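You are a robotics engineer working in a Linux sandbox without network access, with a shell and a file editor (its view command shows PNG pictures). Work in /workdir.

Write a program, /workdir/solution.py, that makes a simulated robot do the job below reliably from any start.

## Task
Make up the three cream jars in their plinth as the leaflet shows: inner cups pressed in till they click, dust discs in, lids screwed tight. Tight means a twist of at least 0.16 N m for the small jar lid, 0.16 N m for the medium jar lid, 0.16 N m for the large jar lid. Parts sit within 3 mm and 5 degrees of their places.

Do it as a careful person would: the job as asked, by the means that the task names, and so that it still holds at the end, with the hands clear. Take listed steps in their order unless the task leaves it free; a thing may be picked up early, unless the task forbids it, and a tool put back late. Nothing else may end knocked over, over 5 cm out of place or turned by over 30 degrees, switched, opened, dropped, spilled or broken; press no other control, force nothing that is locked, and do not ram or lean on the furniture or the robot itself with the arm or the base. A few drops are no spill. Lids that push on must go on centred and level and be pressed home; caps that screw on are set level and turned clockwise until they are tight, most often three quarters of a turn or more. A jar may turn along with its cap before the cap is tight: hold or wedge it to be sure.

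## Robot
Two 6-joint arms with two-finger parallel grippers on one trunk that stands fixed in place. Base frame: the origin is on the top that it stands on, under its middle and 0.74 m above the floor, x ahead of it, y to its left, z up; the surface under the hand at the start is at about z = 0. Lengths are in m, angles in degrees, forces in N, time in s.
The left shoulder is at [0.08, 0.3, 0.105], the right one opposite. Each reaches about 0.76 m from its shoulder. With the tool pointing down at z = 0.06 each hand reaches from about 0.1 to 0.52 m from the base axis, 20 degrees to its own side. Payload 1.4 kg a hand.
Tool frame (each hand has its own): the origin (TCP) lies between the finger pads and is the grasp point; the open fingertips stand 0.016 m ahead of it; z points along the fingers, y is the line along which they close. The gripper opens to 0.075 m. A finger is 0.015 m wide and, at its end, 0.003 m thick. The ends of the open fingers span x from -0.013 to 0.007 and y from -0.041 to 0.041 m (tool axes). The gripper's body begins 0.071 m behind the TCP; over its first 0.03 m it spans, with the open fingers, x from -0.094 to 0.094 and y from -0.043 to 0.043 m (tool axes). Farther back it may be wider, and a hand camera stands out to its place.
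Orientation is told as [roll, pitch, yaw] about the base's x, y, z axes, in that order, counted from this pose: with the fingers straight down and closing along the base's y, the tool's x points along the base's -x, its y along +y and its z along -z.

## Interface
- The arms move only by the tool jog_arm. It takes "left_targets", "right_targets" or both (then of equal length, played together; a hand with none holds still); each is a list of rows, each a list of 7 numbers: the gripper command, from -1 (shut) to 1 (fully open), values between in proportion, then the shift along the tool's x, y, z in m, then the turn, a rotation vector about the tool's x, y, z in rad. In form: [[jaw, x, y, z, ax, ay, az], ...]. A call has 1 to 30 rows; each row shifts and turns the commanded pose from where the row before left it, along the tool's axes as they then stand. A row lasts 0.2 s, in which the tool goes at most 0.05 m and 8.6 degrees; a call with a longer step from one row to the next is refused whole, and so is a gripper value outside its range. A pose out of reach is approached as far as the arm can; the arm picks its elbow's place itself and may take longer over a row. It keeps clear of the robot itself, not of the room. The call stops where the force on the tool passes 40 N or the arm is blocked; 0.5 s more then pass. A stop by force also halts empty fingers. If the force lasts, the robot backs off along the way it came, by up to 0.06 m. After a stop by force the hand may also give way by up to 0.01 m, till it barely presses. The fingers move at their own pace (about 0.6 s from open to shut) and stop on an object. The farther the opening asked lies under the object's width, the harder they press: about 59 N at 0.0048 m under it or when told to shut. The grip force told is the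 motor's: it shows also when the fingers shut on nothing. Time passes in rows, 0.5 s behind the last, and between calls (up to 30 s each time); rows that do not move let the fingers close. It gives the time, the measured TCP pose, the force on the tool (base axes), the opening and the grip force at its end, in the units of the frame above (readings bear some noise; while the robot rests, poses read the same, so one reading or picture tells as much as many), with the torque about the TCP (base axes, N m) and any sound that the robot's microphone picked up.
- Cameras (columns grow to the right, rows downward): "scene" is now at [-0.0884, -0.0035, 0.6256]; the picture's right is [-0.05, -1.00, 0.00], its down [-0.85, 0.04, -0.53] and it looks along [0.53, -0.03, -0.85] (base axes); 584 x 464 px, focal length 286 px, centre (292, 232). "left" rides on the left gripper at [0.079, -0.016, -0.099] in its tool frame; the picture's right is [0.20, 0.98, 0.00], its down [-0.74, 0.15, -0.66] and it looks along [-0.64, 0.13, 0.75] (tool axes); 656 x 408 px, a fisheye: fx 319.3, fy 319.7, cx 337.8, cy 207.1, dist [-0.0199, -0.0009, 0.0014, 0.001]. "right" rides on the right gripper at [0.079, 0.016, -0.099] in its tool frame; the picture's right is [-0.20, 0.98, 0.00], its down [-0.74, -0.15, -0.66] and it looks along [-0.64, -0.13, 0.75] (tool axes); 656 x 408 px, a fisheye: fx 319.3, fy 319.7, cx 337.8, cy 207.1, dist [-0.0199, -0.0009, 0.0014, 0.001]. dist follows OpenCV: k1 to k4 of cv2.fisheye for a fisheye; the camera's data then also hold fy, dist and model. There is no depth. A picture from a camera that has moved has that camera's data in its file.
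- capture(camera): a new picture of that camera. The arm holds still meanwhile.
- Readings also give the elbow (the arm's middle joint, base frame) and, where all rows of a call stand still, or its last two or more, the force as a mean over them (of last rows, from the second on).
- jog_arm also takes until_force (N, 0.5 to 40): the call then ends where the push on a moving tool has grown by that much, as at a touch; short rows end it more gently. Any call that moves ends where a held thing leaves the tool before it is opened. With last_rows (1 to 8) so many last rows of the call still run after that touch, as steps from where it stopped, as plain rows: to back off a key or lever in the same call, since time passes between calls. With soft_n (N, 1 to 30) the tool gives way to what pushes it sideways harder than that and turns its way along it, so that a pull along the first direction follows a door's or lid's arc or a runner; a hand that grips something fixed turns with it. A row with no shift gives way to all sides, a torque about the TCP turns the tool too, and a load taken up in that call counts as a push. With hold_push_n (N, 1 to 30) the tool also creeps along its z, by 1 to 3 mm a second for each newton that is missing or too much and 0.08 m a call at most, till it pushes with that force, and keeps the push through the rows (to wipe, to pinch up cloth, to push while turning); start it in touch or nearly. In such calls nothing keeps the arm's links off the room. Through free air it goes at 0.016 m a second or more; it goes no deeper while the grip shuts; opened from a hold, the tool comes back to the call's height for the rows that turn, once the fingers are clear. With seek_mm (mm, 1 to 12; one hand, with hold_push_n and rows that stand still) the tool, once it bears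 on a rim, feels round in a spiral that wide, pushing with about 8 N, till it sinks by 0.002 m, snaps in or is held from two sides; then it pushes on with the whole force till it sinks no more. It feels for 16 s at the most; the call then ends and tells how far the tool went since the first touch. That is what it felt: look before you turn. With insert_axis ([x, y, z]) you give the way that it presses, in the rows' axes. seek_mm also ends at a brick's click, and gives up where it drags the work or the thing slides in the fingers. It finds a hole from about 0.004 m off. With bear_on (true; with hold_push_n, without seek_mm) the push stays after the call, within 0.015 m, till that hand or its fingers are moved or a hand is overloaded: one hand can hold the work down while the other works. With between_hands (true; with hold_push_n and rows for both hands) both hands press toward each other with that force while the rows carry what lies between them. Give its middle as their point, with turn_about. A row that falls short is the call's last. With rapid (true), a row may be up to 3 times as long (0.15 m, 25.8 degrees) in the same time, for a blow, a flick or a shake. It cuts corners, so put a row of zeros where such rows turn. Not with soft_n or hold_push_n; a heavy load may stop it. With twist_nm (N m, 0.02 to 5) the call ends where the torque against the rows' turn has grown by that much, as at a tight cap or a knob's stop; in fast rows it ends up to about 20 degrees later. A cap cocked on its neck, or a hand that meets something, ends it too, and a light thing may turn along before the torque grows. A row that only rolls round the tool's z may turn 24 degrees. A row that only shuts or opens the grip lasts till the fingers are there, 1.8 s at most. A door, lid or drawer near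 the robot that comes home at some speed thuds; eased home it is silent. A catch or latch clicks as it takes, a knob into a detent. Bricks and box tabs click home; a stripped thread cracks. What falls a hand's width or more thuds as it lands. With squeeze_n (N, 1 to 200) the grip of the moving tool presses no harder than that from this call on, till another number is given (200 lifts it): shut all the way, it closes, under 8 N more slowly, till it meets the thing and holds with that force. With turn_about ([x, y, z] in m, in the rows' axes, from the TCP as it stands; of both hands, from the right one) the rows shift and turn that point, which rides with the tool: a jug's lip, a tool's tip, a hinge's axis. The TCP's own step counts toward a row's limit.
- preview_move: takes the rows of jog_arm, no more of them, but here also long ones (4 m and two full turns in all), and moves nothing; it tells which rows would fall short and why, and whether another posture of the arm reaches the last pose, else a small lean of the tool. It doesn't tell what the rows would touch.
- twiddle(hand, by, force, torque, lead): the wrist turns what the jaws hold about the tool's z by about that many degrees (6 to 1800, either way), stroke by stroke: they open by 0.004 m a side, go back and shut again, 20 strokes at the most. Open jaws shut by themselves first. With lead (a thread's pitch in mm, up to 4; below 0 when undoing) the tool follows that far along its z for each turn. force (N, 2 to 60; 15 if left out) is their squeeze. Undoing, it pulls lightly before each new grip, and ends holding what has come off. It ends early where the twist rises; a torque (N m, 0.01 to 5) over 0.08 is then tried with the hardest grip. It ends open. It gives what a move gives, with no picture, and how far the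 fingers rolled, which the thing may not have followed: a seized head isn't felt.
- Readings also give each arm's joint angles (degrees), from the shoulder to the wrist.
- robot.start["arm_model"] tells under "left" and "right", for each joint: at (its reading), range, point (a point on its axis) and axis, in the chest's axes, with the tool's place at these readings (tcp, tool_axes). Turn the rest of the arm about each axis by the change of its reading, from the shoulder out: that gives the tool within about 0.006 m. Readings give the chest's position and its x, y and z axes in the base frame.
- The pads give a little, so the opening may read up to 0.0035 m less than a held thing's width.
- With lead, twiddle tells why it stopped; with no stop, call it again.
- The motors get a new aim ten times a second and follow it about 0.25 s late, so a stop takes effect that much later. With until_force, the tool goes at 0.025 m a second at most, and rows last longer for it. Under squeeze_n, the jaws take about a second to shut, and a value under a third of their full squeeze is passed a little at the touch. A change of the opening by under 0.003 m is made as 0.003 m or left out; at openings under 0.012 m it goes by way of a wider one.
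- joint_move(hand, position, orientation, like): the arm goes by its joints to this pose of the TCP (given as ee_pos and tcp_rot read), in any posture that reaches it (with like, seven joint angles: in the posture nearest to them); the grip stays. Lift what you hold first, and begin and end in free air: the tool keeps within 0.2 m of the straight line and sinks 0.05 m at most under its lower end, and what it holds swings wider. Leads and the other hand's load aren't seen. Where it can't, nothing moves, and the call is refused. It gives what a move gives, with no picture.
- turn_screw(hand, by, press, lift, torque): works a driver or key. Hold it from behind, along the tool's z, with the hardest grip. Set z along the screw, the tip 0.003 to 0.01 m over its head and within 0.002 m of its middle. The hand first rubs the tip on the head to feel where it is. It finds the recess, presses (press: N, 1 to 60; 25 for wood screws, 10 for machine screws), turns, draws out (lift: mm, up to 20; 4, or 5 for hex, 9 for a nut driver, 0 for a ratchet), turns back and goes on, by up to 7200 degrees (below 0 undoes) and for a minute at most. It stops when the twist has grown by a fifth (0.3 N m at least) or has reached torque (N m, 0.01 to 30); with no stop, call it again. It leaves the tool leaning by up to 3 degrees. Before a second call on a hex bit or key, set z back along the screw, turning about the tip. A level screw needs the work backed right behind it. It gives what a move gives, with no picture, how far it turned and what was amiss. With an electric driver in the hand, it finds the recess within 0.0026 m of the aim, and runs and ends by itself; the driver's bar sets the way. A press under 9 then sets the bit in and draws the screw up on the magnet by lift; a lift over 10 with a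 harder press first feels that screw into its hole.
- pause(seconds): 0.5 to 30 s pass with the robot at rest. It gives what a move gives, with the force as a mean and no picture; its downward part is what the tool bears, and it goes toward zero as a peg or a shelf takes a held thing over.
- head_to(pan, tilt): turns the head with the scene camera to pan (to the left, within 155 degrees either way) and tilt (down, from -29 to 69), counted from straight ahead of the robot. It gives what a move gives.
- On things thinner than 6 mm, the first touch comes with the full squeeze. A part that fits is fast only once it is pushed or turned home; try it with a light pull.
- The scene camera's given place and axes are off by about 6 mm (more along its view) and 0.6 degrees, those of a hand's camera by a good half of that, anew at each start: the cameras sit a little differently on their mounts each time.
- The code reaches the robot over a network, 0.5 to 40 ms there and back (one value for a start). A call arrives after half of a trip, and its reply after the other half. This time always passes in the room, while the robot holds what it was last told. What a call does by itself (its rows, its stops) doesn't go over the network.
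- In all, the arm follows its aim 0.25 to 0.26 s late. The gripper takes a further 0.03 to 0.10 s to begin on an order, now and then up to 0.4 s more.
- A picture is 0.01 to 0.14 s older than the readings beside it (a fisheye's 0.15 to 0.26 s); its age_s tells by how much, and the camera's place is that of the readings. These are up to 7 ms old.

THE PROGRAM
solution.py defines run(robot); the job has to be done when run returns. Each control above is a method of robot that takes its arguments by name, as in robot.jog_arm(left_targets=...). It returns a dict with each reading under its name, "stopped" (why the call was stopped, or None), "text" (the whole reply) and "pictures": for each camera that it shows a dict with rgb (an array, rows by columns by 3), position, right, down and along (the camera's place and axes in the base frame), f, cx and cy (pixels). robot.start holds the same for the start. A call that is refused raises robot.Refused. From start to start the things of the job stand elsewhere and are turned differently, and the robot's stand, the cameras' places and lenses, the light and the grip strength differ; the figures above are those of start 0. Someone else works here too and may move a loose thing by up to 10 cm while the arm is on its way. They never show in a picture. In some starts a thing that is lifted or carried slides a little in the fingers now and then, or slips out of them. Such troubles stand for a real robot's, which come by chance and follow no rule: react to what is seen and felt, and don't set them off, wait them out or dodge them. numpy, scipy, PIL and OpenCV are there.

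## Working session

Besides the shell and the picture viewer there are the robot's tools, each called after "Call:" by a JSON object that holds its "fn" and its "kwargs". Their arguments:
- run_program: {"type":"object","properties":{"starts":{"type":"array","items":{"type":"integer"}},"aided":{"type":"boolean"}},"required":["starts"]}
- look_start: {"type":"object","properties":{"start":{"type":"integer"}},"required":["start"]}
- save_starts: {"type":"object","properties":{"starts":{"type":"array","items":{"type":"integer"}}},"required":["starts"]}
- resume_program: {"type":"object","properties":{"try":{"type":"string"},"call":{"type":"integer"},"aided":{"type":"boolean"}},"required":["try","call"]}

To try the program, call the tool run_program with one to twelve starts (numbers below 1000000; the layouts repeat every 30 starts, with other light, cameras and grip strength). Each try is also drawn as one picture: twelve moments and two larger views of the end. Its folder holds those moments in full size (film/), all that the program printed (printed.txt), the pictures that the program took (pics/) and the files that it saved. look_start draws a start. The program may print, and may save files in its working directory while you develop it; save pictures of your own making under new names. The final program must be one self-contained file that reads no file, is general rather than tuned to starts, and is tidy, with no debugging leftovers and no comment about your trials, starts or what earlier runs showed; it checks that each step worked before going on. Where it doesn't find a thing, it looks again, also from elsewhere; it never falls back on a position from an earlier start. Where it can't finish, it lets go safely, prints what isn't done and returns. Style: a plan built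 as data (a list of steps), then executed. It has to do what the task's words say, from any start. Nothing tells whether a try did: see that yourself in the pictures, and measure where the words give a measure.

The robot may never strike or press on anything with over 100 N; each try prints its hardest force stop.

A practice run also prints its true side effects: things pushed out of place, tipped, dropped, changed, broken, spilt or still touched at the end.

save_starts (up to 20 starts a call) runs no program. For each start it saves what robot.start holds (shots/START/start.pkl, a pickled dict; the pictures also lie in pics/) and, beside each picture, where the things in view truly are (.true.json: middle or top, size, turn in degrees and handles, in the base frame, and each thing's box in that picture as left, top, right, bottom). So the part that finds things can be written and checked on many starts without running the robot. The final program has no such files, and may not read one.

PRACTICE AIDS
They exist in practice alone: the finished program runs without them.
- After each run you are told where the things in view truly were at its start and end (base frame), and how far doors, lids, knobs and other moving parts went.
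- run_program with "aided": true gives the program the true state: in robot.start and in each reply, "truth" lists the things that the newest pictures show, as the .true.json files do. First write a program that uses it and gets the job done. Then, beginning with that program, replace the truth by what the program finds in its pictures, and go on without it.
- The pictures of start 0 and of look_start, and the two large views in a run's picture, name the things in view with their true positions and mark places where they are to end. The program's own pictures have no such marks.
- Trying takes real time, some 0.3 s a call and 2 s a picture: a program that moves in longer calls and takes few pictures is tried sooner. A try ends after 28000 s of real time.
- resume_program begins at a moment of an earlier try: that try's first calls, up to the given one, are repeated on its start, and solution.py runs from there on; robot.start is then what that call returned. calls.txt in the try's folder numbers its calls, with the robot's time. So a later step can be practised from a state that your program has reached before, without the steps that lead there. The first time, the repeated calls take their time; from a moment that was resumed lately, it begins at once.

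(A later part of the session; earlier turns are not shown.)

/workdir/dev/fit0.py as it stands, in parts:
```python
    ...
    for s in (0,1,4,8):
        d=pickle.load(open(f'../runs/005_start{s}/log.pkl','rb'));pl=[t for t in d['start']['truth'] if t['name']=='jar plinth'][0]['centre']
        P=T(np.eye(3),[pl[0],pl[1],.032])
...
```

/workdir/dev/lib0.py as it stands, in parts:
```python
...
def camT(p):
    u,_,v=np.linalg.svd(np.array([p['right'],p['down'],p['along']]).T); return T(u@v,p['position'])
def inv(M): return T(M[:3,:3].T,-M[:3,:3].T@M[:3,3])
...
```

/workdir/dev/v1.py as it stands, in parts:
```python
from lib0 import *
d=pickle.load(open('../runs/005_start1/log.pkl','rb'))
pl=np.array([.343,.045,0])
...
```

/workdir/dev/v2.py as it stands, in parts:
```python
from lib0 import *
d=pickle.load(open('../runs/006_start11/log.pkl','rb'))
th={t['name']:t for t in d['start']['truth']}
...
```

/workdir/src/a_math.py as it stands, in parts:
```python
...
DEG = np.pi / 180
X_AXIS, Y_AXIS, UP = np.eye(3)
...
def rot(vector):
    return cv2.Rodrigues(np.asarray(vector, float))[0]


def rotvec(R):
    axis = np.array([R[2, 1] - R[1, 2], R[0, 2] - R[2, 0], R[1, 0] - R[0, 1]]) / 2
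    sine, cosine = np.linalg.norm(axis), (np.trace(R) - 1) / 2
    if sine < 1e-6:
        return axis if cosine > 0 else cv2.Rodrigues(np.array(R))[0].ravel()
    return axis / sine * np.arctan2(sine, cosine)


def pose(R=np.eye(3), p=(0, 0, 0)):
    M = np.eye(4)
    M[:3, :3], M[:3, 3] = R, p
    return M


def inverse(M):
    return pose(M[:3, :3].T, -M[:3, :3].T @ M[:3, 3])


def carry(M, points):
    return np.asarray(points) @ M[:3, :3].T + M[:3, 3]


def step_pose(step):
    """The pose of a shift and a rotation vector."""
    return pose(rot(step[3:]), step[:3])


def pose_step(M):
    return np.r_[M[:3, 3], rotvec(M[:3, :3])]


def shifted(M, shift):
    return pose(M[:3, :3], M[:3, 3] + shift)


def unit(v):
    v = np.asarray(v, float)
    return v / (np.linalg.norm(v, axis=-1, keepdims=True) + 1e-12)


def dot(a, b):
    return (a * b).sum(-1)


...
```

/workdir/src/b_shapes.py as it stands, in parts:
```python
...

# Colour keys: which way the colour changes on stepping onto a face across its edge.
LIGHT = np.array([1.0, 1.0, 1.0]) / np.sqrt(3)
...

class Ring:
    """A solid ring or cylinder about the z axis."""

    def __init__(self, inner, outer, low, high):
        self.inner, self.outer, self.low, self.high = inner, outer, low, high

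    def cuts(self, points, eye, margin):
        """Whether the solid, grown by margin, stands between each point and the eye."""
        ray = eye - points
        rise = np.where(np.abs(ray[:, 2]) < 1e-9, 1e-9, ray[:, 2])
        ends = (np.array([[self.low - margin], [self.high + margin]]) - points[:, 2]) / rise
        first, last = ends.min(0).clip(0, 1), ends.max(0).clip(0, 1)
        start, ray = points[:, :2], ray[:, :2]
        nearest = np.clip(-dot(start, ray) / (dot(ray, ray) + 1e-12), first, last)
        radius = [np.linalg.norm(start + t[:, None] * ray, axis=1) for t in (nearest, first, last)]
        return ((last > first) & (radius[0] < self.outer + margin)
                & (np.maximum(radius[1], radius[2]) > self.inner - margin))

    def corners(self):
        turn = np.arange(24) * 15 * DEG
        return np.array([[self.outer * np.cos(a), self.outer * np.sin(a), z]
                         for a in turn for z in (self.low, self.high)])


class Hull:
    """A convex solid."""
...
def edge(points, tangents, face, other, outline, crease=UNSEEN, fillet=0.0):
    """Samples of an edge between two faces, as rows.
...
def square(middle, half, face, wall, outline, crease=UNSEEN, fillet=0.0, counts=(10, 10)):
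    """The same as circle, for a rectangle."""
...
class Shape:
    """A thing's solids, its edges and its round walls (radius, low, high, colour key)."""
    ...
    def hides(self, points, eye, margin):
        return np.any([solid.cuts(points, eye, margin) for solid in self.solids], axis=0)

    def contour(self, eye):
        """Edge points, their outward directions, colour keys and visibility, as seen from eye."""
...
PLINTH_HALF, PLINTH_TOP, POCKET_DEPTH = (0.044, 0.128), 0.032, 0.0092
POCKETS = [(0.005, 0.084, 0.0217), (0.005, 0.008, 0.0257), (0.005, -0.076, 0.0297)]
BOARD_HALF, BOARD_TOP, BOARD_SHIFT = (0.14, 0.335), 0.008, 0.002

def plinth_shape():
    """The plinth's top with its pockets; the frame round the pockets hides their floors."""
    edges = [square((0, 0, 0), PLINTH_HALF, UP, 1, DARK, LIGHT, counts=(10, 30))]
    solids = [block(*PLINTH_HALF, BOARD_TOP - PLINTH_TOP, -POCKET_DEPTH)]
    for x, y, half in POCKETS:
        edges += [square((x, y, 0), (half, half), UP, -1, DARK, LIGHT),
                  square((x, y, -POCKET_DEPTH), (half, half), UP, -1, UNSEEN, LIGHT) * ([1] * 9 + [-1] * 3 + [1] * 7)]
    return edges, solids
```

```bash
cd /workdir/src; python3 - <<'E'
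s=open('b_shapes.py').read()
a=s.index('# Colour keys');b=s.index('class Ring')
s=s[:a]+'''# Colour keys: which of a picture's three channels rises on stepping onto a face across its edge.
LIGHT, PINK, GOLD = np.eye(3)
DARK, ANY, UNSEEN = -LIGHT, np.zeros(3), np.full(3, np.nan)
CHANNELS = np.array([[0.33, 0.34, 0.33], [1.0, -1.0, 0.0], [0.5, 0.25, -0.75]], np.float32)


'''+s[b:]
a=s.index('def plinth_shape');
s=s[:a]+'''def plinth_shape():
    """A floor's edge is hollow, so its key is the other way round."""
    wide, long = PLINTH_HALF
    edges = [square((0, 0, 0), PLINTH_HALF, UP, 1, DARK, LIGHT, counts=(10, 30))]
    spans, done = [], long
    for x, y, half in POCKETS:
        edges += [square((x, y, 0), (half, half), UP, -1, DARK, LIGHT),
                  square((x, y, -POCKET_DEPTH), (half, half), UP, -1, UNSEEN, DARK)]
        spans += [((-wide, wide), (y + half, done)), ((-wide, x - half), (y - half, y + half)),
                  ((x + half, wide), (y - half, y + half))]
        done = y - half
    spans.append(((-wide, wide), (-long, done)))
    heights = (BOARD_TOP - PLINTH_TOP, 0)
    return Shape([Hull(list(itertools.product(xs, ys, heights))) for xs, ys in spans], edges)


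PLINTH = plinth_shape()
'''
open('b_shapes.py','w').write(s)
E
cat > c_vision.py <<'E'
from b_shapes import *
# ---------------------------------------------------------------- pictures and edge fitting

EDGE_BIAS = 0.25     # pixels by which an edge is seen toward its bright side
EDGE_NOISE = 0.7     # pixels; generous, since neighbouring samples err alike
PAD = 64


def camera_pose(data):
    left, _, right = np.linalg.svd(np.array([data["right"], data["down"], data["along"]]).T)
    return pose(left @ right, data["position"])


class Lens:
    def __init__(self, data):
        self.focal = np.array([data["f"], data.get("fy", data["f"])])
        self.centre = np.array([data["cx"], data["cy"]])
        self.dist = data.get("dist")
        self.size = np.array(data["rgb"].shape[1::-1])

    def project(self, points):
        if self.dist is None:
            return points[..., :2] / np.maximum(points[..., 2:], 1e-6) * self.focal + self.centre
        off = np.linalg.norm(points[..., :2], axis=-1, keepdims=True) + 1e-12
        theta = np.arctan2(off, points[..., 2:])
        bent = theta * np.polyval([*self.dist[::-1], 1], theta ** 2)
        return points[..., :2] / off * bent * self.focal + self.centre

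    def covers(self, pixels, margin=4):
        inside = ((pixels > margin) & (pixels < self.size - 1 - margin)).all(-1)
        if self.dist is None:
            return inside
        return inside & (np.linalg.norm((pixels - self.centre) / self.focal, axis=-1) < 0.98)


@dataclass
class Fit:
    pose: np.ndarray      # in the room
    info: np.ndarray      # inverse covariance of a step in the thing's own axes, by its edges alone
    support: float        # share of the edges in view that the picture bears out
    view: float           # share of the edges facing the camera that are in view
    count: int            # edge samples borne out


class Picture(Lens):
    """A picture with its camera's pose in the room and the things known to stand in the way."""

    def __init__(self, data, camera, blockers=()):
        super().__init__(data)
        self.camera, self.blockers = camera, list(blockers)
        self.rgb = np.float32(data["rgb"])
        self.channels = self.rgb @ CHANNELS.T
        grain = self.channels - cv2.blur(self.channels, (3, 3))
        self.faint = 1.5 + 2.0 * np.median(np.abs(grain[::3, ::3]), axis=(0, 1))
        self.slopes = {}

    def pixels(self, points):
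        return self.project(carry(inverse(self.camera), points))

    def hidden(self, points, blockers=(), margin=0.0012):
        found = np.zeros(len(points), bool)
        for shape, place in [*self.blockers, *blockers]:
            back = inverse(place)
            found |= shape.hides(carry(back, points), carry(back, self.camera[:3, 3]), margin)
        return found

    def edges(self, shape, place, blockers=()):
        """A shape's edge samples in view: points, pixels, normals, keys, and their share of all."""
        points, outward, keys, seen = shape.contour(carry(inverse(place), self.camera[:3, 3]))
        points, outward, keys = points[seen], outward[seen], keys[seen]
        there = carry(place, points)
        pixels = self.pixels(there)
        tangents = np.cross(outward @ place[:3, :3].T, there - self.camera[:3, 3])
        along = unit(self.pixels(there + 1e-3 * tangents) - pixels)
        normals = np.c_[-along[:, 1], along[:, 0]]
        normals *= np.sign(dot(normals, self.pixels(carry(place, points + 1e-4 * outward)) - pixels))[:, None]
        keep = self.covers(pixels) & ~self.hidden(there, blockers)
        return points[keep], pixels[keep], normals[keep], keys[keep], keep.sum() / max(len(keep), 1)

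    def measure(self, pixels, normals, keys, reach):
        """How far along each normal the likeliest edge lies, and how clear it is (0 to 1)."""
        steps = np.arange(-reach - 1.5, reach + 1.6, 0.5)
        across = pixels[:, None] + steps[None, :, None] * normals[:, None]
        along = np.c_[-normals[:, 1], normals[:, 0]][:, None]
        profile = sum(cv2.remap(self.channels, np.float32(across + k * along), None, cv2.INTER_LINEAR,
                                borderMode=cv2.BORDER_REPLICATE) for k in (-1.2, 0, 1.2)) / 3
        rise, steps = (profile[:, :-2] - profile[:, 2:]) / self.faint, steps[1:-1]
        keyed = np.abs(keys).sum(1, keepdims=True) > 0
        strength = np.where(keyed, dot(rise, keys[:, None]).clip(0), np.linalg.norm(rise * [1, 0.5, 0.5], axis=2))
        peaks = np.zeros_like(strength)
        middle = strength[:, 2:-2]
        peaks[:, 2:-2] = middle * ((middle >= strength[:, 1:-3]) & (middle >= strength[:, 3:-1]))
        best = np.argmax(peaks / (peaks + 4) * np.exp(-0.5 * (steps / reach) ** 2), 1).clip(2, len(steps) - 3)
        rows, near = np.arange(len(best)), np.arange(-2, 3)
        weights = (strength[rows[:, None], best[:, None] + near] - 0.4 * strength[rows, best, None]).clip(1e-9)
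        offsets = steps[best] + 0.5 * (weights @ near) / weights.sum(1)
        offsets += EDGE_BIAS * np.tanh(rise[rows, best, 0] / 3)
        return offsets, ((peaks[rows, best] - 0.7) / 1.5).clip(0, 1)

    def fit(self, shape, place, prior, blockers=(), reaches=(4, 3, 2, 1.5)):
        """Moves a shape onto its edges. prior(pose) gives misfits in standard deviations."""
        result = Fit(place, np.zeros((6, 6)), 0.0, 0.0, 0)
        for reach in reaches:
            points, pixels, normals, keys, view = self.edges(shape, place, blockers)
            if len(points) < 8:
                return Fit(place, np.zeros((6, 6)), 0.0, view, 0)
            offsets, clear = self.measure(pixels, normals, keys, reach)
            moved = self.pixels(carry(place, points + 1e-5 * np.eye(3)[:, None]))
            pull = dot(moved - pixels, normals).T / 1e-5
            slope = np.c_[pull, np.cross(points, pull)]
            misfit = prior(place)
            bias = np.stack([prior(place @ step_pose(1e-5 * e)) - misfit for e in np.eye(6)], 1) / 1e-5
            step = np.zeros(6)
            for width in (reach, reach / 2, reach / 3, reach / 3):
                weights = clear / (1 + ((offsets - slope @ step) / width) ** 2) / EDGE_NOISE ** 2
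                info = slope.T @ (weights[:, None] * slope)
                step = np.linalg.solve(info + bias.T @ bias + np.eye(6),
                                       slope.T @ (weights * offsets) - bias.T @ misfit)
            place = place @ step_pose(step)
            borne = clear * np.exp(-0.5 * ((offsets - slope @ step) / 0.7) ** 2)
            result = Fit(place, info, float(borne.mean()), view, int(borne.sum()))
        return result

    def slope(self, blur):
        if blur not in self.slopes:
            soft = cv2.GaussianBlur(self.channels, (0, 0), blur) * blur / self.faint
            planes = [np.pad(np.gradient(soft, axis=a), ((PAD, PAD), (PAD, PAD), (0, 0))) for a in (1, 0)]
            self.slopes[blur] = [np.ascontiguousarray(p.transpose(2, 0, 1), np.float32) for p in planes]
        return self.slopes[blur]

    def search(self, shape, places, reach, blockers=(), keep=3):
        """Slides each guess across the picture by up to reach (m); gives the best few poses."""
        found = []
        for place in places:
            _, pixels, normals, keys, _ = self.edges(shape, place, blockers)
            if len(pixels) < 8:
                continue
            sight = place[:3, 3] - self.camera[:3, 3]
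            span = int(min(PAD - 2, reach * self.focal[0] / np.linalg.norm(sight) + 1))
            stride = 1 if span < 10 else 2
            slope_x, slope_y = self.slope(0.8 * stride)
            shifts = np.mgrid[-span:span + 1:stride, -span:span + 1:stride].reshape(2, -1).T
            column, row = (np.round(pixels).astype(int) + PAD).T
            index = np.ravel_multi_index((np.abs(keys).argmax(1), row, column), slope_x.shape)
            index = index[:, None] + shifts @ [1, slope_x.shape[2]]
            x, y, nx, ny = slope_x.take(index), slope_y.take(index), *np.float32(normals.T[:, :, None])
            sign = np.float32(keys.sum(1, keepdims=True))
            rise = -(x * nx + y * ny)
            rise = (np.where(sign == 0, np.abs(rise), rise * sign) - np.abs(x * ny - y * nx)).clip(0)
            scores = (rise / (rise + 1.5)).sum(0) / (len(pixels) + 10)
            side = unit(np.cross(sight, self.camera[:3, 1]))
            ways = np.array([side, unit(np.cross(sight, side))])
            rates = (self.pixels(place[:3, 3] + 1e-4 * ways) - self.pixels(place[:3, 3])) / 1e-4
            found.append((scores.max(), shifted(place, np.linalg.solve(rates.T, shifts[scores.argmax()]) @ ways)))
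        return [place for _, place in sorted(found, key=lambda item: -item[0])[:keep]]

    def find(self, shape, places, reach, prior, blockers=(), keep=3):
        fits = [self.fit(shape, place, prior(place), blockers)
                for place in self.search(shape, places, reach, blockers, keep)]
        return max(fits, key=lambda fit: fit.support, default=Fit(places[0], np.zeros((6, 6)), 0.0, 0.0, 0))


def near(place, shift, turn):
    """A prior: about this pose, within shift (m) and turn (rad) along its own axes."""
    back, spread = inverse(place), np.r_[np.broadcast_to(shift, 3), np.broadcast_to(turn, 3)]
    return lambda other: pose_step(back @ other) / spread
E
cat > d_arm.py <<'E'
from c_vision import *
# ---------------------------------------------------------------- the arm's chain and its errors

JOINTS = [0, 1, 3, 4, 5, 6]
# Errors of an arm: its base (shift, turn), its joints' zeros, its camera's mount (shift, turn).
ERROR_MEAN = np.r_[0, 0, -0.006, 0, -0.9 * DEG, 0, np.zeros(12)]
ERROR_SPREAD = np.r_[0.012, 0.01, 0.005, np.array([0.5, 0.5, 1, 1, 1, 1, 2.5, 2, 2.5]) * DEG,
                     [0.0035] * 3, [0.3 * DEG] * 3]
VIEW_SPREAD = np.r_[[0.0006] * 3, [0.15 * DEG] * 3]


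class Chain:
    """The arm's joints as the motors read them, and where the tool then truly is."""

    def __init__(self, start, side):
        model, chest = start["arm_model"][side], np.array(start["chest position"])
        self.home, self.limits = np.radians(model["at"])[JOINTS], np.radians(model["range"])[JOINTS]
        self.points, self.axes = np.array(model["point"])[JOINTS] + chest, unit(np.array(model["axis"])[JOINTS])
        left, _, right = np.linalg.svd(np.array(model["tool_axes"]).T)
        self.tool = pose(left @ right, model["tcp"] + chest)
        self.told_mount = inverse(self.read(self.home)) @ camera_pose(start["pictures"][side])
        self.errors = ERROR_MEAN.copy()
        self.views, self.mount_seen = [], None

    def links(self, joints):
        M, points, axes = np.eye(4), [], []
        for point, axis, turn in zip(self.points, self.axes, joints - self.home):
            points.append(carry(M, point))
            axes.append(M[:3, :3] @ axis)
            R = rot(axis * turn)
            M = M @ pose(R, point - R @ point)
        return M @ self.tool, np.array(points), np.array(axes)

    def read(self, joints):
        return self.links(joints)[0]

    def true(self, joints, errors=None):
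        errors = self.errors if errors is None else errors
        return step_pose(errors[:6]) @ self.read(joints + errors[6:12])

    def mount(self, errors=None):
        return step_pose((self.errors if errors is None else errors)[12:]) @ self.told_mount

    def solve(self, goal, joints):
        """The joints that read as this pose, or None."""
        for _ in range(40):
            M, points, axes = self.links(joints)
            miss = np.r_[goal[:3, 3] - M[:3, 3], 0.2 * rotvec(goal[:3, :3] @ M[:3, :3].T)]
            if np.linalg.norm(miss) < 2e-5:
                return joints
            slope = np.vstack([np.cross(axes, M[:3, 3] - points).T, 0.2 * axes.T])
            step = np.linalg.solve(slope.T @ slope + 1e-6 * np.eye(6), slope.T @ miss)
            joints = joints + step * min(1, 0.4 / np.abs(step).max())
        return None

    def learn(self, joints, seen, info, plinth):
        """Takes in one more view: the plinth's pose as seen from the camera at these joints."""
        spread = np.linalg.inv(info + np.eye(6)) + np.diag(VIEW_SPREAD ** 2)
        self.views.append((joints, inverse(seen), np.linalg.cholesky(np.linalg.inv(spread)).T))

        def misfit(errors):
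            mount = self.mount(errors)
            rows = [weight @ pose_step(back @ inverse(self.true(q, errors) @ mount) @ plinth)
                    for q, back, weight in self.views]
            if self.mount_seen is not None:
                rows.append(self.mount_seen[1] @ (errors[12:] - self.mount_seen[0]))
            return np.concatenate(rows + [(errors - ERROR_MEAN) / ERROR_SPREAD])

        self.errors = least_squares(misfit, self.errors, x_scale=ERROR_SPREAD, loss="soft_l1", f_scale=2,
                                    max_nfev=6).x
E
cd ../dev; cat > c1.py <<'E'
import sys,pickle,time;sys.path.insert(0,'/workdir/src')
from d_arm import *
from fit0 import fingers
np.set_printoptions(precision=2,suppress=True,linewidth=200)
out={}
for run in ['005_start0','005_start1','005_start4','005_start8','006_start11','006_start22','006_start23']:
    d=pickle.load(open(f'../runs/{run}/log.pkl','rb'));pl=[t for t in d['start']['truth'] if t['name']=='jar plinth'][0]['centre']
    P=pose(p=[pl[0],pl[1],.032])
    for side in('left','right'):
        ch=Chain(d['start'],side);log=[e for e in d['log'] if e['side']==side];sup=[];t=time.time();err=[]
        for e in log:
            e['q2']=ch.solve(camera_pose(e['pic'])@inverse(ch.told_mount),e['q'])
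        for e in [e for e in log if e['tag']=='cal'][:14]:
            pic=Picture(e['pic'],ch.true(e['q2'])@ch.mount())
            n=len(ch.views)
            gs=[P@step_pose([0,0,0,0,0,a*DEG]) for a in ((-6,-3,0,3,6) if n<2 else (0,))]
            f=pic.find(PLINTH,gs,.03 if n<2 else .012,lambda M:near(M,.02,.1))
            f=pic.fit(PLINTH,f.pose,near(f.pose,.02,.1),reaches=(3,2,1.5))
            sup.append(f.support);s=pose_step(inverse(P)@f.pose);err.append(np.linalg.norm(s[:3])*1000)
            if f.support>.55: ch.learn(e['q2'],inverse(pic.camera)@f.pose,f.info,P)
        E=ch.errors
        print(run,side,'%.1fs'%(time.time()-t),'sup',np.round(sup,2)[:8],'pred',np.round(err,1));print('     base',E[:3]*1000,E[3:6]/DEG,'q',E[6:12]/DEG,'m',E[12:15]*1000,E[15:]/DEG)
        out[run,side]=(ch,[e['q2'] for e in log])
pickle.dump(out,open('chains.pkl','wb'))
E
python3 c1.py
```

```text
005_start0 left 2.2s sup [0.67 0.77 0.81 0.95 0.95 0.94 0.73 0.93] pred [6.5 5.9 1.9 0.3 0.4 1.3 2.6 0.8 1.  1.1 2.4 1.4 2.2 1.8]
     base [11.32  3.29 -4.4 ] [ 0.22 -0.65 -0.11] q [-0.23  0.52  0.43  1.79 -1.58 -2.07] m [-2.38  5.05 -5.09] [ 0.04 -0.34  0.  ]
005_start0 right 1.8s sup [0.86 0.71 0.93 0.93 0.73 0.88 0.95 0.93] pred [8.1 1.3 1.8 2.7 2.5 2.5 0.5 0.6 1.5 0.8 0.9 1.  0.7 0.3]
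     base [ 2.21 -4.82 -4.71] [-0.34 -0.54 -0.17] q [-0.19  0.44 -0.23 -0.05 -2.19  1.8 ] m [-1.57  4.7  -5.4 ] [-0.04 -0.03  0.  ]
005_start1 left 2.0s sup [0.74 0.8  0.88 0.72 0.8  0.76 0.91 0.9 ] pred [13.7  7.5  1.1  0.6  0.9  1.3  1.4  1.6  0.8  0.9  1.6  1.7  0.9  1. ]
     base [-11.19   1.73  -3.07] [ 0.29 -0.52  0.23] q [ 0.16  0.45 -0.17 -2.59 -0.51 -1.11] m [-0.76  2.83  0.29] [-0.2   0.21  0.  ]
005_start1 right 1.8s sup [0.9  0.9  0.76 0.88 0.94 0.94 0.9  0.86] pred [8.9 0.9 2.1 1.3 3.3 1.7 1.  1.7 1.6 2.2 1.3 0.8 1.  0.5]
     base [-3.71 -0.33 -3.6 ] [-0.25 -0.74 -0.17] q [-0.03  0.53  0.3  -1.41 -0.91 -0.16] m [-2.05  0.41 -0.49] [ 0.21 -0.12 -0.  ]
005_start4 left 1.9s sup [0.95 0.94 0.91 0.95 0.93 0.95 0.92 0.88] pred [13.2  3.3  1.5  0.7  1.5  1.3  1.5  0.7  2.8  1.7  1.3  2.   2.1  0.9]
     base [10.24 -2.59 -4.31] [ 0.18 -0.55 -0.17] q [-0.2   0.4  -0.35  2.94  0.48 -4.78] m [ 0.67  0.63 -3.27] [-0.31 -0.16  0.05]
005_start4 right 1.9s sup [0.85 0.63 0.92 0.57 0.95 0.65 0.9  0.79] pred [8.9 2.4 0.9 2.  0.4 1.9 0.3 1.4 1.4 1.3 1.7 0.7 1.6 1.2]
     base [ 7.05 -0.78 -6.06] [-0.04 -0.18 -0.06] q [-0.3  -0.06  0.19  0.94 -1.17  2.14] m [-3.67  3.64 -0.71] [-0.05 -0.19  0.01]
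005_start8 left 1.7s sup [0.86 0.68 0.91 0.84 0.81 0.87 0.91 0.63] pred [8.2 4.2 2.5 1.4 1.7 0.9 1.9 2.6 1.5 0.7 1.6 1.6 0.6 1.3]
     base [ 9.43  1.81 -4.93] [ 0.18 -1.11  0.02] q [-0.32  0.84  0.53  1.27 -1.33  0.75] m [-3.75  2.17 -0.76] [-0.48 -0.1  -0.02]
005_start8 right 1.6s sup [0.72 0.7  0.88 0.75 0.6  0.49 0.53 0.79] pred [15.1  1.8  4.5  2.5  0.8  1.2  1.8  2.1  0.9  1.5  0.8  0.8  0.9  1.6]
     base [11.52  3.43 -6.85] [-0.06 -0.58  0.58] q [ 0.15  0.55 -0.24  3.24  2.52 -1.59] m [-4.96 -2.95 -0.82] [ 0.12 -0.43 -0.01]
006_start11 left 1.7s sup [0.78 0.94 0.71 0.73 0.76 0.93 0.93 0.77] pred [9.6 2.8 2.6 1.2 1.9 0.7 2.2 0.6 1.6 1.8 0.7 0.6]
     base [-4.58 -0.5  -1.38] [ 0.25 -0.74 -0.03] q [ 0.19  0.46  0.39 -1.47  0.96  1.28] m [ 1.11  1.49 -4.46] [-0.06 -0.08 -0.03]
006_start11 right 1.4s sup [0.87 0.95 0.89 0.89 0.9  0.93 0.79 0.74] pred [8.4 2.4 3.7 1.6 0.9 0.3 0.5 0.8 0.7 0.8 0.9 2.4]
     base [-5.02 -1.77 -6.38] [-0.21 -1.15 -0.4 ] q [-0.19  1.08 -0.33 -1.5  -1.05  0.82] m [ 2.54  2.04 -6.99] [ 0.21 -0.1   0.  ]
006_start22 left 1.6s sup [0.91 0.77 0.92 0.93 0.93 0.77 0.94 0.93] pred [24.9  4.5  1.8  1.8  4.9  2.1  2.1  2.2  2.7  1.4  1.3  2. ]
     base [13.25  2.85 -4.45] [ 0.27 -1.14 -0.21] q [-0.19  1.03  0.2   2.55  0.06  1.81] m [-2.58  3.16 -4.94] [-0.27  0.21 -0.04]
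006_start22 right 1.5s sup [0.81 0.72 0.84 0.8  0.84 0.83 0.85 0.88] pred [18.2  9.7  4.4  1.7  1.5  0.9  1.8  1.2  0.6  1.7  1.   1.5]
     base [18.14  0.63 -8.91] [-0.18 -1.09  0.33] q [-0.19  0.66  0.68  3.48  0.84 -2.27] m [-1.41  0.83 -3.77] [-0.2   0.08 -0.03]
006_start23 left 1.6s sup [0.9  0.88 0.91 0.92 0.9  0.8  0.95 0.88] pred [20.   3.2  1.   1.7  0.6  2.4  1.1  2.2  3.8  0.7  1.4  2.1]
     base [ 0.84  1.09 -2.58] [ 0.26 -0.75  0.08] q [-0.1   0.64  0.06 -0.52 -1.2  -3.05] m [-0.95  0.74 -1.19] [-0.06  0.16  0.03]
006_start23 right 1.4s sup [0.79 0.7  0.84 0.87 0.85 0.88 0.82 0.85] pred [10.4  2.6  3.4  2.8  1.1  2.1  1.7  0.5  1.9  0.9  1.1  1.1]
     base [-4.58 -6.35 -5.08] [-0.33 -0.47 -0.07] q [ 0.17  0.56 -0.4  -1.09 -0.29  5.25] m [-8.19  2.47 -4.65] [-0.   -0.15  0.04]
```

```bash
cd /workdir/dev; cat > f1.py <<'E'
import sys,pickle,time;sys.path.insert(0,'/workdir/src')
from d_arm import *
ims=[]
for side,sg in(('left',1),('right',-1)):
    acc=0
    for s in range(30):
        st=pickle.load(open(f'../shots/{s}/start.pkl','rb'));ch=Chain(st,side);p=st['pictures'][side]
        acc=acc+(p['rgb'].max(2)<75)*8.
    print(side,ch.told_mount.round(4))
    L=Lens(p)
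    for y in (sg*.0375,-sg*.0375):
        x,z=np.meshgrid(np.arange(-.045,.045,.0002),np.arange(.03,-.08,-.0002))
        u=L.project(carry(inverse(ch.told_mount),np.stack([x,x*0+y,z],-1)))
        im=cv2.cvtColor(cv2.remap(np.uint8(255-acc),np.float32(u),None,1),cv2.COLOR_GRAY2BGR)
        im[::50]=(255,128,0);im[:,25::50]=(255,128,0);im[150]=(0,0,255);im[:,225]=(0,0,255);ims.append(im)
CH=pickle.load(open('chains.pkl','rb'));i2=[]
d=pickle.load(open('../runs/006_start22/log.pkl','rb'))
for side,sg in(('left',1),('right',-1)):
    ch=CH['006_start22',side][0];e=[e for e in d['log'] if e['side']==side][0];L=Lens(e['pic'])
    for y in (sg*.0375,-sg*.0375):
        u=L.project(carry(inverse(ch.mount()),np.stack([x,x*0+y,z],-1)))
        im=cv2.remap(np.uint8(np.clip(e['pic']['rgb'][...,::-1]*2.5,0,255)),np.float32(u),None,1)
        im[::50]=(255,128,0);im[:,25::50]=(255,128,0);im[150]=(0,0,255);im[:,225]=(0,0,255);i2.append(im)
cv2.imwrite('/tmp/a.png',np.vstack([np.hstack(ims),np.hstack(i2)]))
E
python3 f1.py
```

```text
left [[ 2.027e-01 -7.376e-01 -6.441e-01  7.840e-02]
 [ 9.792e-01  1.533e-01  1.327e-01 -1.700e-02]
 [ 8.000e-04 -6.577e-01  7.533e-01 -9.630e-02]
 [ 0.000e+00  0.000e+00  0.000e+00  1.000e+00]]
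right [[-2.027e-01 -7.376e-01 -6.441e-01  8.050e-02]
 [ 9.792e-01 -1.525e-01 -1.334e-01  1.550e-02]
 [ 2.000e-04 -6.578e-01  7.532e-01 -9.920e-02]
 [ 0.000e+00  0.000e+00  0.000e+00  1.000e+00]]
```

View /tmp/a.png

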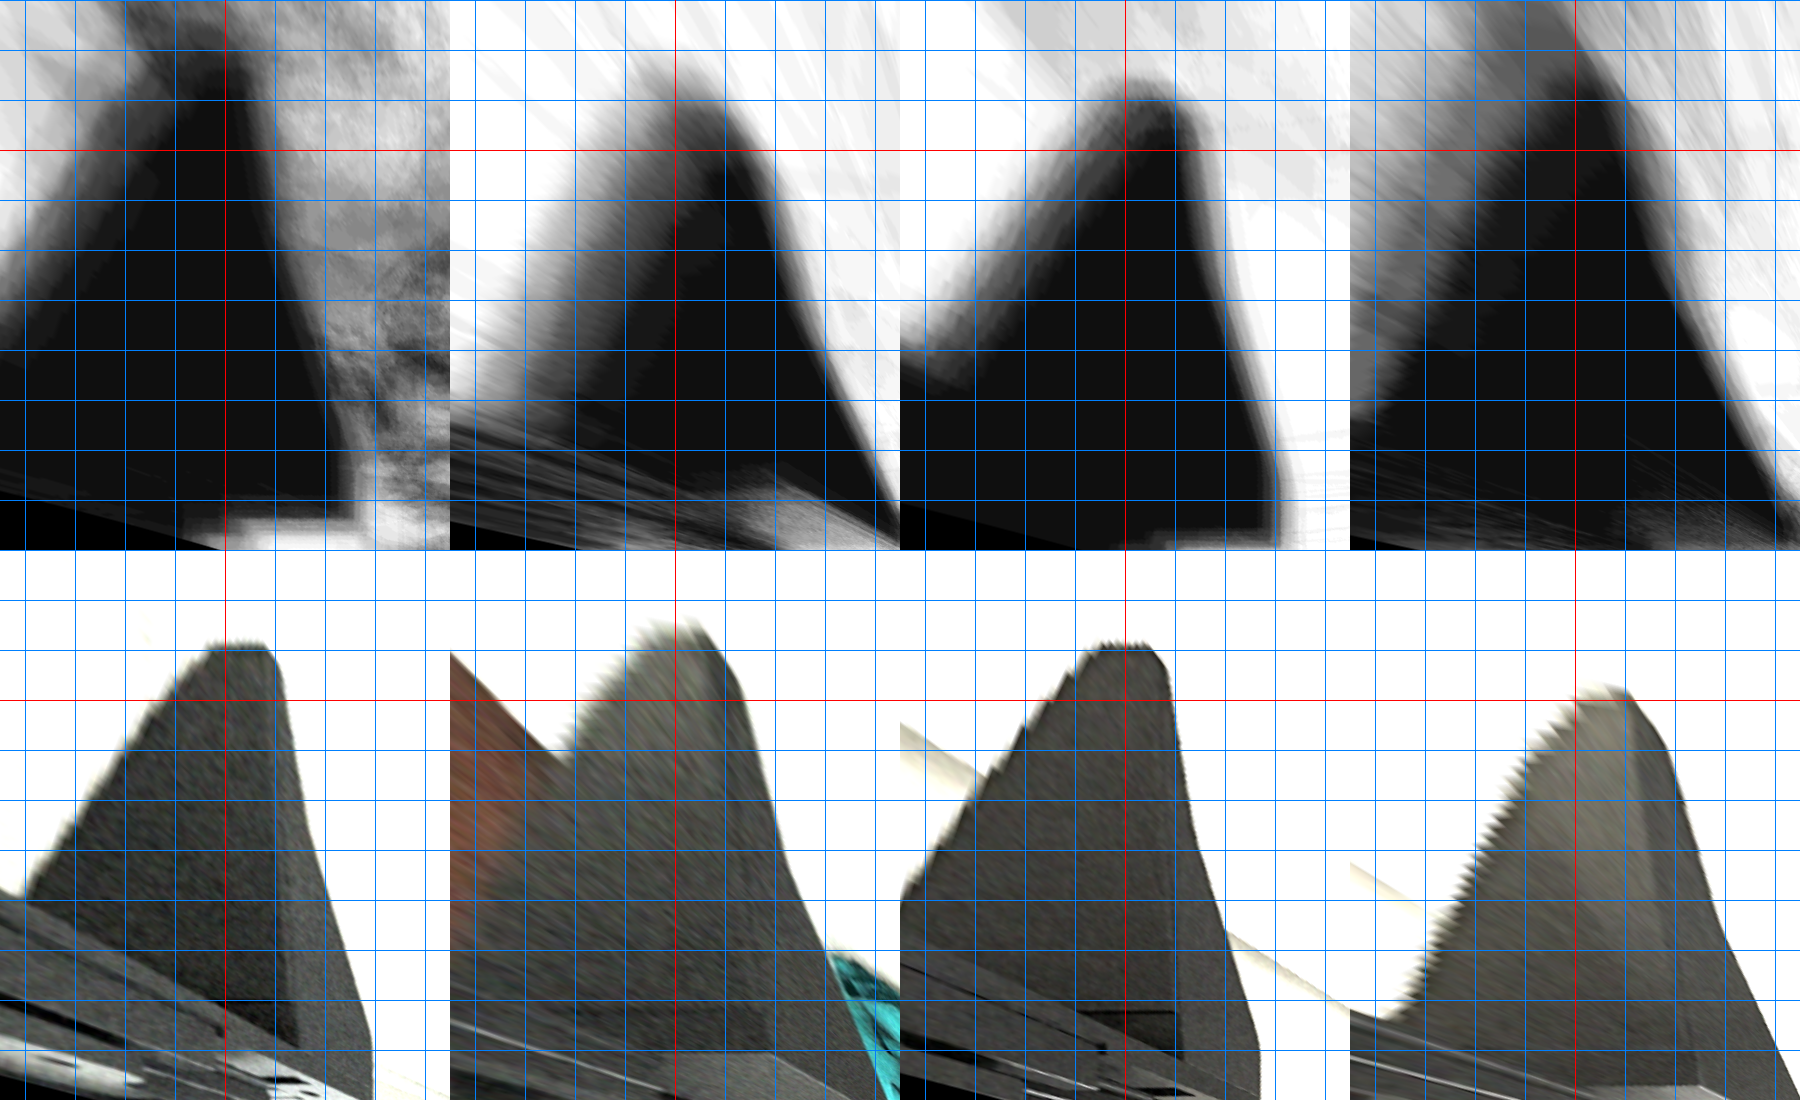

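```bash
cd /workdir/dev; cat > f2.py <<'E'
import sys,pickle,time;sys.path.insert(0,'/workdir/src')
from d_arm import *
np.set_printoptions(precision=2,suppress=True,linewidth=200)
CH=pickle.load(open('chains.pkl','rb'))
for side in('left','right'):
    ref=None
    for (run,sd),(ch,_) in CH.items():
        if sd!=side: continue
        ref=ch.told_mount if ref is None else ref
        p=pickle.load(open(f'../runs/{run}/log.pkl','rb'))['start']['pictures'][side]
        print(run,side,'told',ch.told_mount[:3,3]*1000,rotvec(ch.told_mount[:3,:3]@ref[:3,:3].T)/DEG,'true',ch.mount()[:3,3]*1000,rotvec(ch.mount()[:3,:3]@ref[:3,:3].T)/DEG,p['f'],p['cx'],p['cy'],p['dist'][0])
for side in('left','right'):
    M=[Chain(pickle.load(open(f'../shots/{s}/start.pkl','rb')),side).told_mount[:3,3]*1000 for s in range(30)];print(np.mean(M,0),np.std(M,0))
E
python3 f2.py
```

```text
005_start0 left told [ 79.95 -17.33 -98.65] [0. 0. 0.] true [  78.16  -12.21 -103.28] [ 0.04 -0.34  0.  ] 319.3 337.8 207.1 -0.0199
005_start1 left told [ 77.63 -17.4  -98.53] [ 0.07 -0.21  0.02] true [ 76.52 -14.92 -98.45] [-0.13 -0.    0.02] 319.3 337.8 207.1 -0.0199
005_start4 left told [ 79.75 -17.6  -98.73] [ 0.17 -0.15  0.09] true [  80.72  -17.43 -101.67] [-0.14 -0.31  0.13] 319.3 337.8 207.1 -0.0199
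005_start8 left told [ 79.45 -17.34 -98.44] [ 0.17 -0.18  0.02] true [ 75.86 -16.01 -98.91] [-0.3  -0.28  0.  ] 319.3 337.8 207.1 -0.0199
006_start11 left told [ 77.95 -15.8  -98.83] [ 0.13 -0.15  0.12] true [  79.19  -14.45 -103.15] [ 0.07 -0.23  0.09] 319.3 337.8 207.1 -0.0199
006_start22 left told [ 79.98 -16.04 -98.44] [ 0.15 -0.07 -0.01] true [  77.03  -13.4  -103.59] [-0.12  0.14 -0.05] 319.3 337.8 207.1 -0.0199
006_start23 left told [ 79.19 -15.73 -99.11] [ 0.13 -0.16  0.07] true [  77.97  -15.03 -100.51] [ 0.07 -0.    0.1 ] 319.3 337.8 207.1 -0.0199
005_start0 right told [ 80.16  15.48 -99.39] [0. 0. 0.] true [  78.64   20.11 -104.75] [-0.04 -0.03  0.  ] 319.3 337.8 207.1 -0.0199
005_start1 right told [ 77.88  14.99 -99.26] [ 0.07 -0.21  0.03] true [ 76.04  15.76 -99.53] [ 0.28 -0.33  0.03] 319.3 337.8 207.1 -0.0199
005_start4 right told [ 79.91  15.24 -99.27] [ 0.17 -0.15  0.1 ] true [ 76.58  18.81 -99.72] [ 0.11 -0.35  0.11] 319.3 337.8 207.1 -0.0199
005_start8 right told [ 79.78  15.63 -99.21] [ 0.18 -0.2   0.03] true [ 75.55  12.89 -99.39] [ 0.3  -0.62  0.02] 319.3 337.8 207.1 -0.0199
006_start11 right told [ 78.    16.64 -99.38] [ 0.12 -0.18  0.11] true [  80.71   19.04 -106.18] [ 0.33 -0.28  0.11] 319.3 337.8 207.1 -0.0199
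006_start22 right told [ 79.69  16.98 -99.31] [ 0.13 -0.08 -0.  ] true [  78.15   17.41 -103.26] [-0.07  0.01 -0.04] 319.3 337.8 207.1 -0.0199
006_start23 right told [ 80.25  17.68 -98.33] [ 0.12 -0.17  0.08] true [  72.31   20.21 -102.77] [ 0.12 -0.32  0.12] 319.3 337.8 207.1 -0.0199
[ 79.01 -16.41 -98.52] [0.97 0.89 0.52]
[ 79.16  16.35 -99.3 ] [0.97 0.88 0.25]
```

```bash
cd /workdir/dev; cat > f3.py <<'E'
import sys,pickle,time;sys.path.insert(0,'/workdir/src')
from d_arm import *
np.set_printoptions(precision=2,suppress=True,linewidth=200)
for run in ['005_start0','005_start1','006_start23']:
    d=pickle.load(open(f'../runs/{run}/log.pkl','rb'))
    for side in('left','right'):
        ch=Chain(d['start'],side);log=[e for e in d['log'] if e['side']==side]
        A=np.array([(inverse(e['pose'])@camera_pose(e['pic']))[:3,3]*1000 for e in log])
        B=np.array([pose_step(inverse(ch.read(e['q']))@e['pose'])*[1e3,1e3,1e3,57,57,57] for e in log])
        print(run,side,A.mean(0),A.std(0),'fk',B.mean(0),B.std(0))
ims=[]
for s in (0,1,4,8,11,22,23,29):
    ims.append(pickle.load(open(f'../shots/{s}/start.pkl','rb'))['pictures']['right']['rgb'][120:260,200:470,::-1])
cv2.imwrite('/tmp/a.png',np.vstack([np.hstack(ims[:4]),np.hstack(ims[4:])]))
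E
python3 f3.py
```

```text
005_start0 left [ 78.64 -17.13 -98.59] [1.02 0.55 0.18] fk [-0.02  0.03 -0.12 -0.01 -0.01 -0.  ] [0.23 0.2  0.27 0.06 0.05 0.05]
005_start0 right [ 79.6   16.64 -99.66] [0.72 0.94 0.24] fk [ 0.03  0.16 -0.09 -0.01  0.   -0.01] [0.2  0.18 0.16 0.04 0.05 0.04]
005_start1 left [ 78.27 -16.04 -98.23] [0.59 0.89 0.27] fk [-0.1  -0.18  0.12  0.02 -0.01 -0.  ] [0.24 0.15 0.2  0.05 0.04 0.06]
005_start1 right [ 79.18  15.66 -99.43] [1.17 0.74 0.17] fk [ 0.16 -0.03  0.08 -0.01  0.   -0.04] [0.23 0.3  0.17 0.04 0.06 0.04]
006_start23 left [ 79.12 -16.08 -99.03] [0.58 0.74 0.23] fk [-0.03 -0.05  0.04  0.    0.01 -0.01] [0.21 0.2  0.17 0.05 0.05 0.04]
006_start23 right [ 80.22  17.03 -98.1 ] [0.64 0.53 0.2 ] fk [ 0.03 -0.02 -0.   -0.01  0.01  0.  ] [0.17 0.22 0.21 0.06 0.05 0.05]
```

View /tmp/a.png

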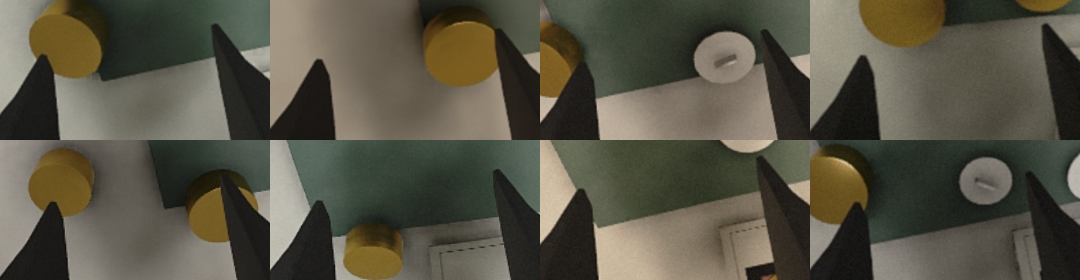

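```bash
cd /workdir/dev; sed -i "s/e\['q2'\]=ch.solve(camera_pose(e\['pic'\])@inverse(ch.told_mount),e\['q'\])/e['q2']=ch.solve(e['pose'],e['q'])/; s/\[:14\]/[:26]/" c1.py; python3 c1.py | cut -c1-230 | sed 's/sup \[.*\] pred/pred/'
```

```text
005_start0 left 5.3s pred [8.6 5.4 2.1 0.8 0.5 1.6 2.8 0.8 0.8 0.8 2.  1.1 2.1 2.  2.6 1.5 1.  0.5 1.  2.3 1.6 1.9 1.  1.3 1.2 1.9]
     base [11.1   1.98 -8.63] [ 0.19 -0.75 -0.03] q [-0.31  0.62 -0.05  2.45 -1.63 -2.21] m [-4.33  6.35 -7.35] [ 0.11 -0.46  0.  ]
005_start0 right 5.0s pred [10.1  3.6  1.4  3.4  2.3  2.9  0.5  0.4  1.5  1.   0.8  1.   0.7  0.2  1.3  0.9  0.8  1.   1.1  1.1  1.1  1.5  1.   1.6  1.2  1. ]
     base [ 1.34 -5.3  -6.01] [-0.31 -0.6  -0.22] q [-0.21  0.51 -0.21 -0.11 -2.25  1.75] m [-3.05  5.46 -7.03] [ 0.   -0.25 -0.  ]
005_start1 left 5.4s pred [14.3  5.8  1.3  0.5  1.   1.7  1.3  1.6  0.5  1.1  1.4  1.7  0.5  1.1  0.4  0.8  0.8  0.7  1.6  0.9  1.5  0.7  0.4  1.2  1.6  1.3]
     base [-9.25  1.02 -5.32] [ 0.29 -0.71  0.26] q [ 0.07  0.47 -0.29 -2.42 -0.59 -1.24] m [ 0.43  3.98 -0.35] [-0.13  0.36 -0.  ]
005_start1 right 4.6s pred [5.8 1.9 2.2 1.3 2.8 2.1 0.8 1.5 1.4 2.3 1.5 1.1 1.  0.8 0.7 0.6 0.7 0.3 1.7 0.2 1.3 1.1 1.  0.3 1.4 1.6]
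     base [-2.54 -2.4  -4.98] [-0.27 -0.85 -0.1 ] q [ 0.02  0.71 -0.24 -0.98 -0.84 -0.02] m [-0.96  1.57  0.1 ] [ 0.24 -0.2  -0.01]
005_start4 left 4.5s pred [12.6  1.1  1.3  1.3  1.7  1.8  1.4  0.4  2.5  1.6  1.   1.6  2.5  1.2  1.1  0.9  2.6  0.7  1.5  3.2  0.5  1.7  0.8  1.   1.1  1.2]
     base [ 9.68 -3.64 -6.57] [ 0.04 -0.55 -0.22] q [-0.14  0.35 -0.38  2.95  0.61 -4.72] m [-0.24  2.3  -5.45] [-0.26 -0.06  0.04]
005_start4 right 4.9s pred [10.8  3.7  0.8  1.8  0.5  1.8  0.2  1.6  1.7  1.2  1.4  0.6  1.6  0.9  0.7  1.1  1.3  2.2  1.   1.   1.6  1.   1.6  1.7  1.7  1.2]
     base [ 5.52 -1.71 -9.07] [-0.08 -0.36 -0.17] q [-0.34  0.22 -0.56  1.6  -1.12  2.  ] m [-4.31  4.04 -0.35] [-0.16 -0.3   0.01]
005_start8 left 4.7s pred [6.9 3.4 2.4 1.3 1.5 1.2 2.  2.8 1.3 1.  1.4 1.5 0.8 1.2 2.2 1.4 1.2 0.7 0.8 1.1 1.2 1.  0.6 1.7 0.7 1.5]
     base [ 9.11  1.62 -4.64] [ 0.23 -1.3   0.07] q [-0.37  0.95  0.62  0.93 -1.52  0.63] m [-4.01  3.07 -0.9 ] [-0.44  0.11 -0.02]
005_start8 right 4.0s pred [16.4  2.1  3.6  2.3  1.2  1.1  1.8  1.7  0.6  1.7  1.2  0.5  0.8  2.1  1.4  0.5  1.4  0.6  1.2  1.5  1.1  0.4  1.9  0.7  1.1  1.3]
     base [10.57  3.42 -9.47] [-0.16 -0.68  0.47] q [ 0.08  0.41 -0.12  3.02  2.59 -1.79] m [-5.26 -2.18 -2.57] [-0.04 -0.25 -0.01]
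006_start11 left 1.5s pred [10.8  1.8  3.   1.1  2.4  0.9  2.2  0.6  1.5  2.2  0.9  0.6]
     base [-3.55  0.31 -2.03] [ 0.21 -0.83 -0.06] q [ 0.19  0.54  0.38 -1.5   0.96  1.33] m [ 2.36  1.11 -5.12] [-0.06 -0.06 -0.02]
006_start11 right 1.5s pred [6.9 1.9 3.4 1.6 1.2 0.5 1.  0.7 1.1 0.7 1.2 2. ]
     base [-4.   -1.15 -6.72] [-0.19 -1.22 -0.41] q [-0.24  1.11 -0.42 -1.38 -0.99  0.75] m [ 3.57  1.98 -6.82] [ 0.15 -0.06 -0.  ]
006_start22 left 1.7s pred [24.1  4.1  2.1  2.2  5.5  2.1  2.2  2.4  2.9  1.2  1.3  2.1]
     base [12.22  2.95 -5.22] [ 0.23 -1.09 -0.19] q [-0.17  1.    0.04  2.71  0.08  1.82] m [-3.33  2.79 -5.57] [-0.31  0.18 -0.04]
006_start22 right 1.4s pred [17.8  9.5  3.2  1.2  1.5  1.2  1.6  1.1  0.7  1.6  1.   1.3]
     base [17.02  1.21 -8.39] [-0.21 -1.02  0.31] q [-0.2   0.58  0.73  3.46  0.88 -2.28] m [-2.22  0.2  -3.45] [-0.24  0.06 -0.03]
006_start23 left 1.6s pred [19.1  5.6  0.6  1.2  1.6  2.1  1.2  2.1  3.6  1.3  1.7  2.3]
     base [ 0.6   1.74 -3.36] [ 0.19 -0.8   0.09] q [-0.1   0.72 -0.05 -0.45 -1.19 -3.05] m [-1.01  0.1  -1.59] [-0.08  0.22  0.04]
006_start23 right 1.5s pred [11.6  9.4  3.   2.3  1.3  2.3  1.6  0.4  1.7  0.7  1.3  1.6]
     base [-4.68 -5.75 -4.58] [-0.36 -0.51 -0.05] q [ 0.19  0.61 -0.27 -1.25 -0.27  5.26] m [-8.08  1.43 -4.45] [-0.05 -0.11  0.04]
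```

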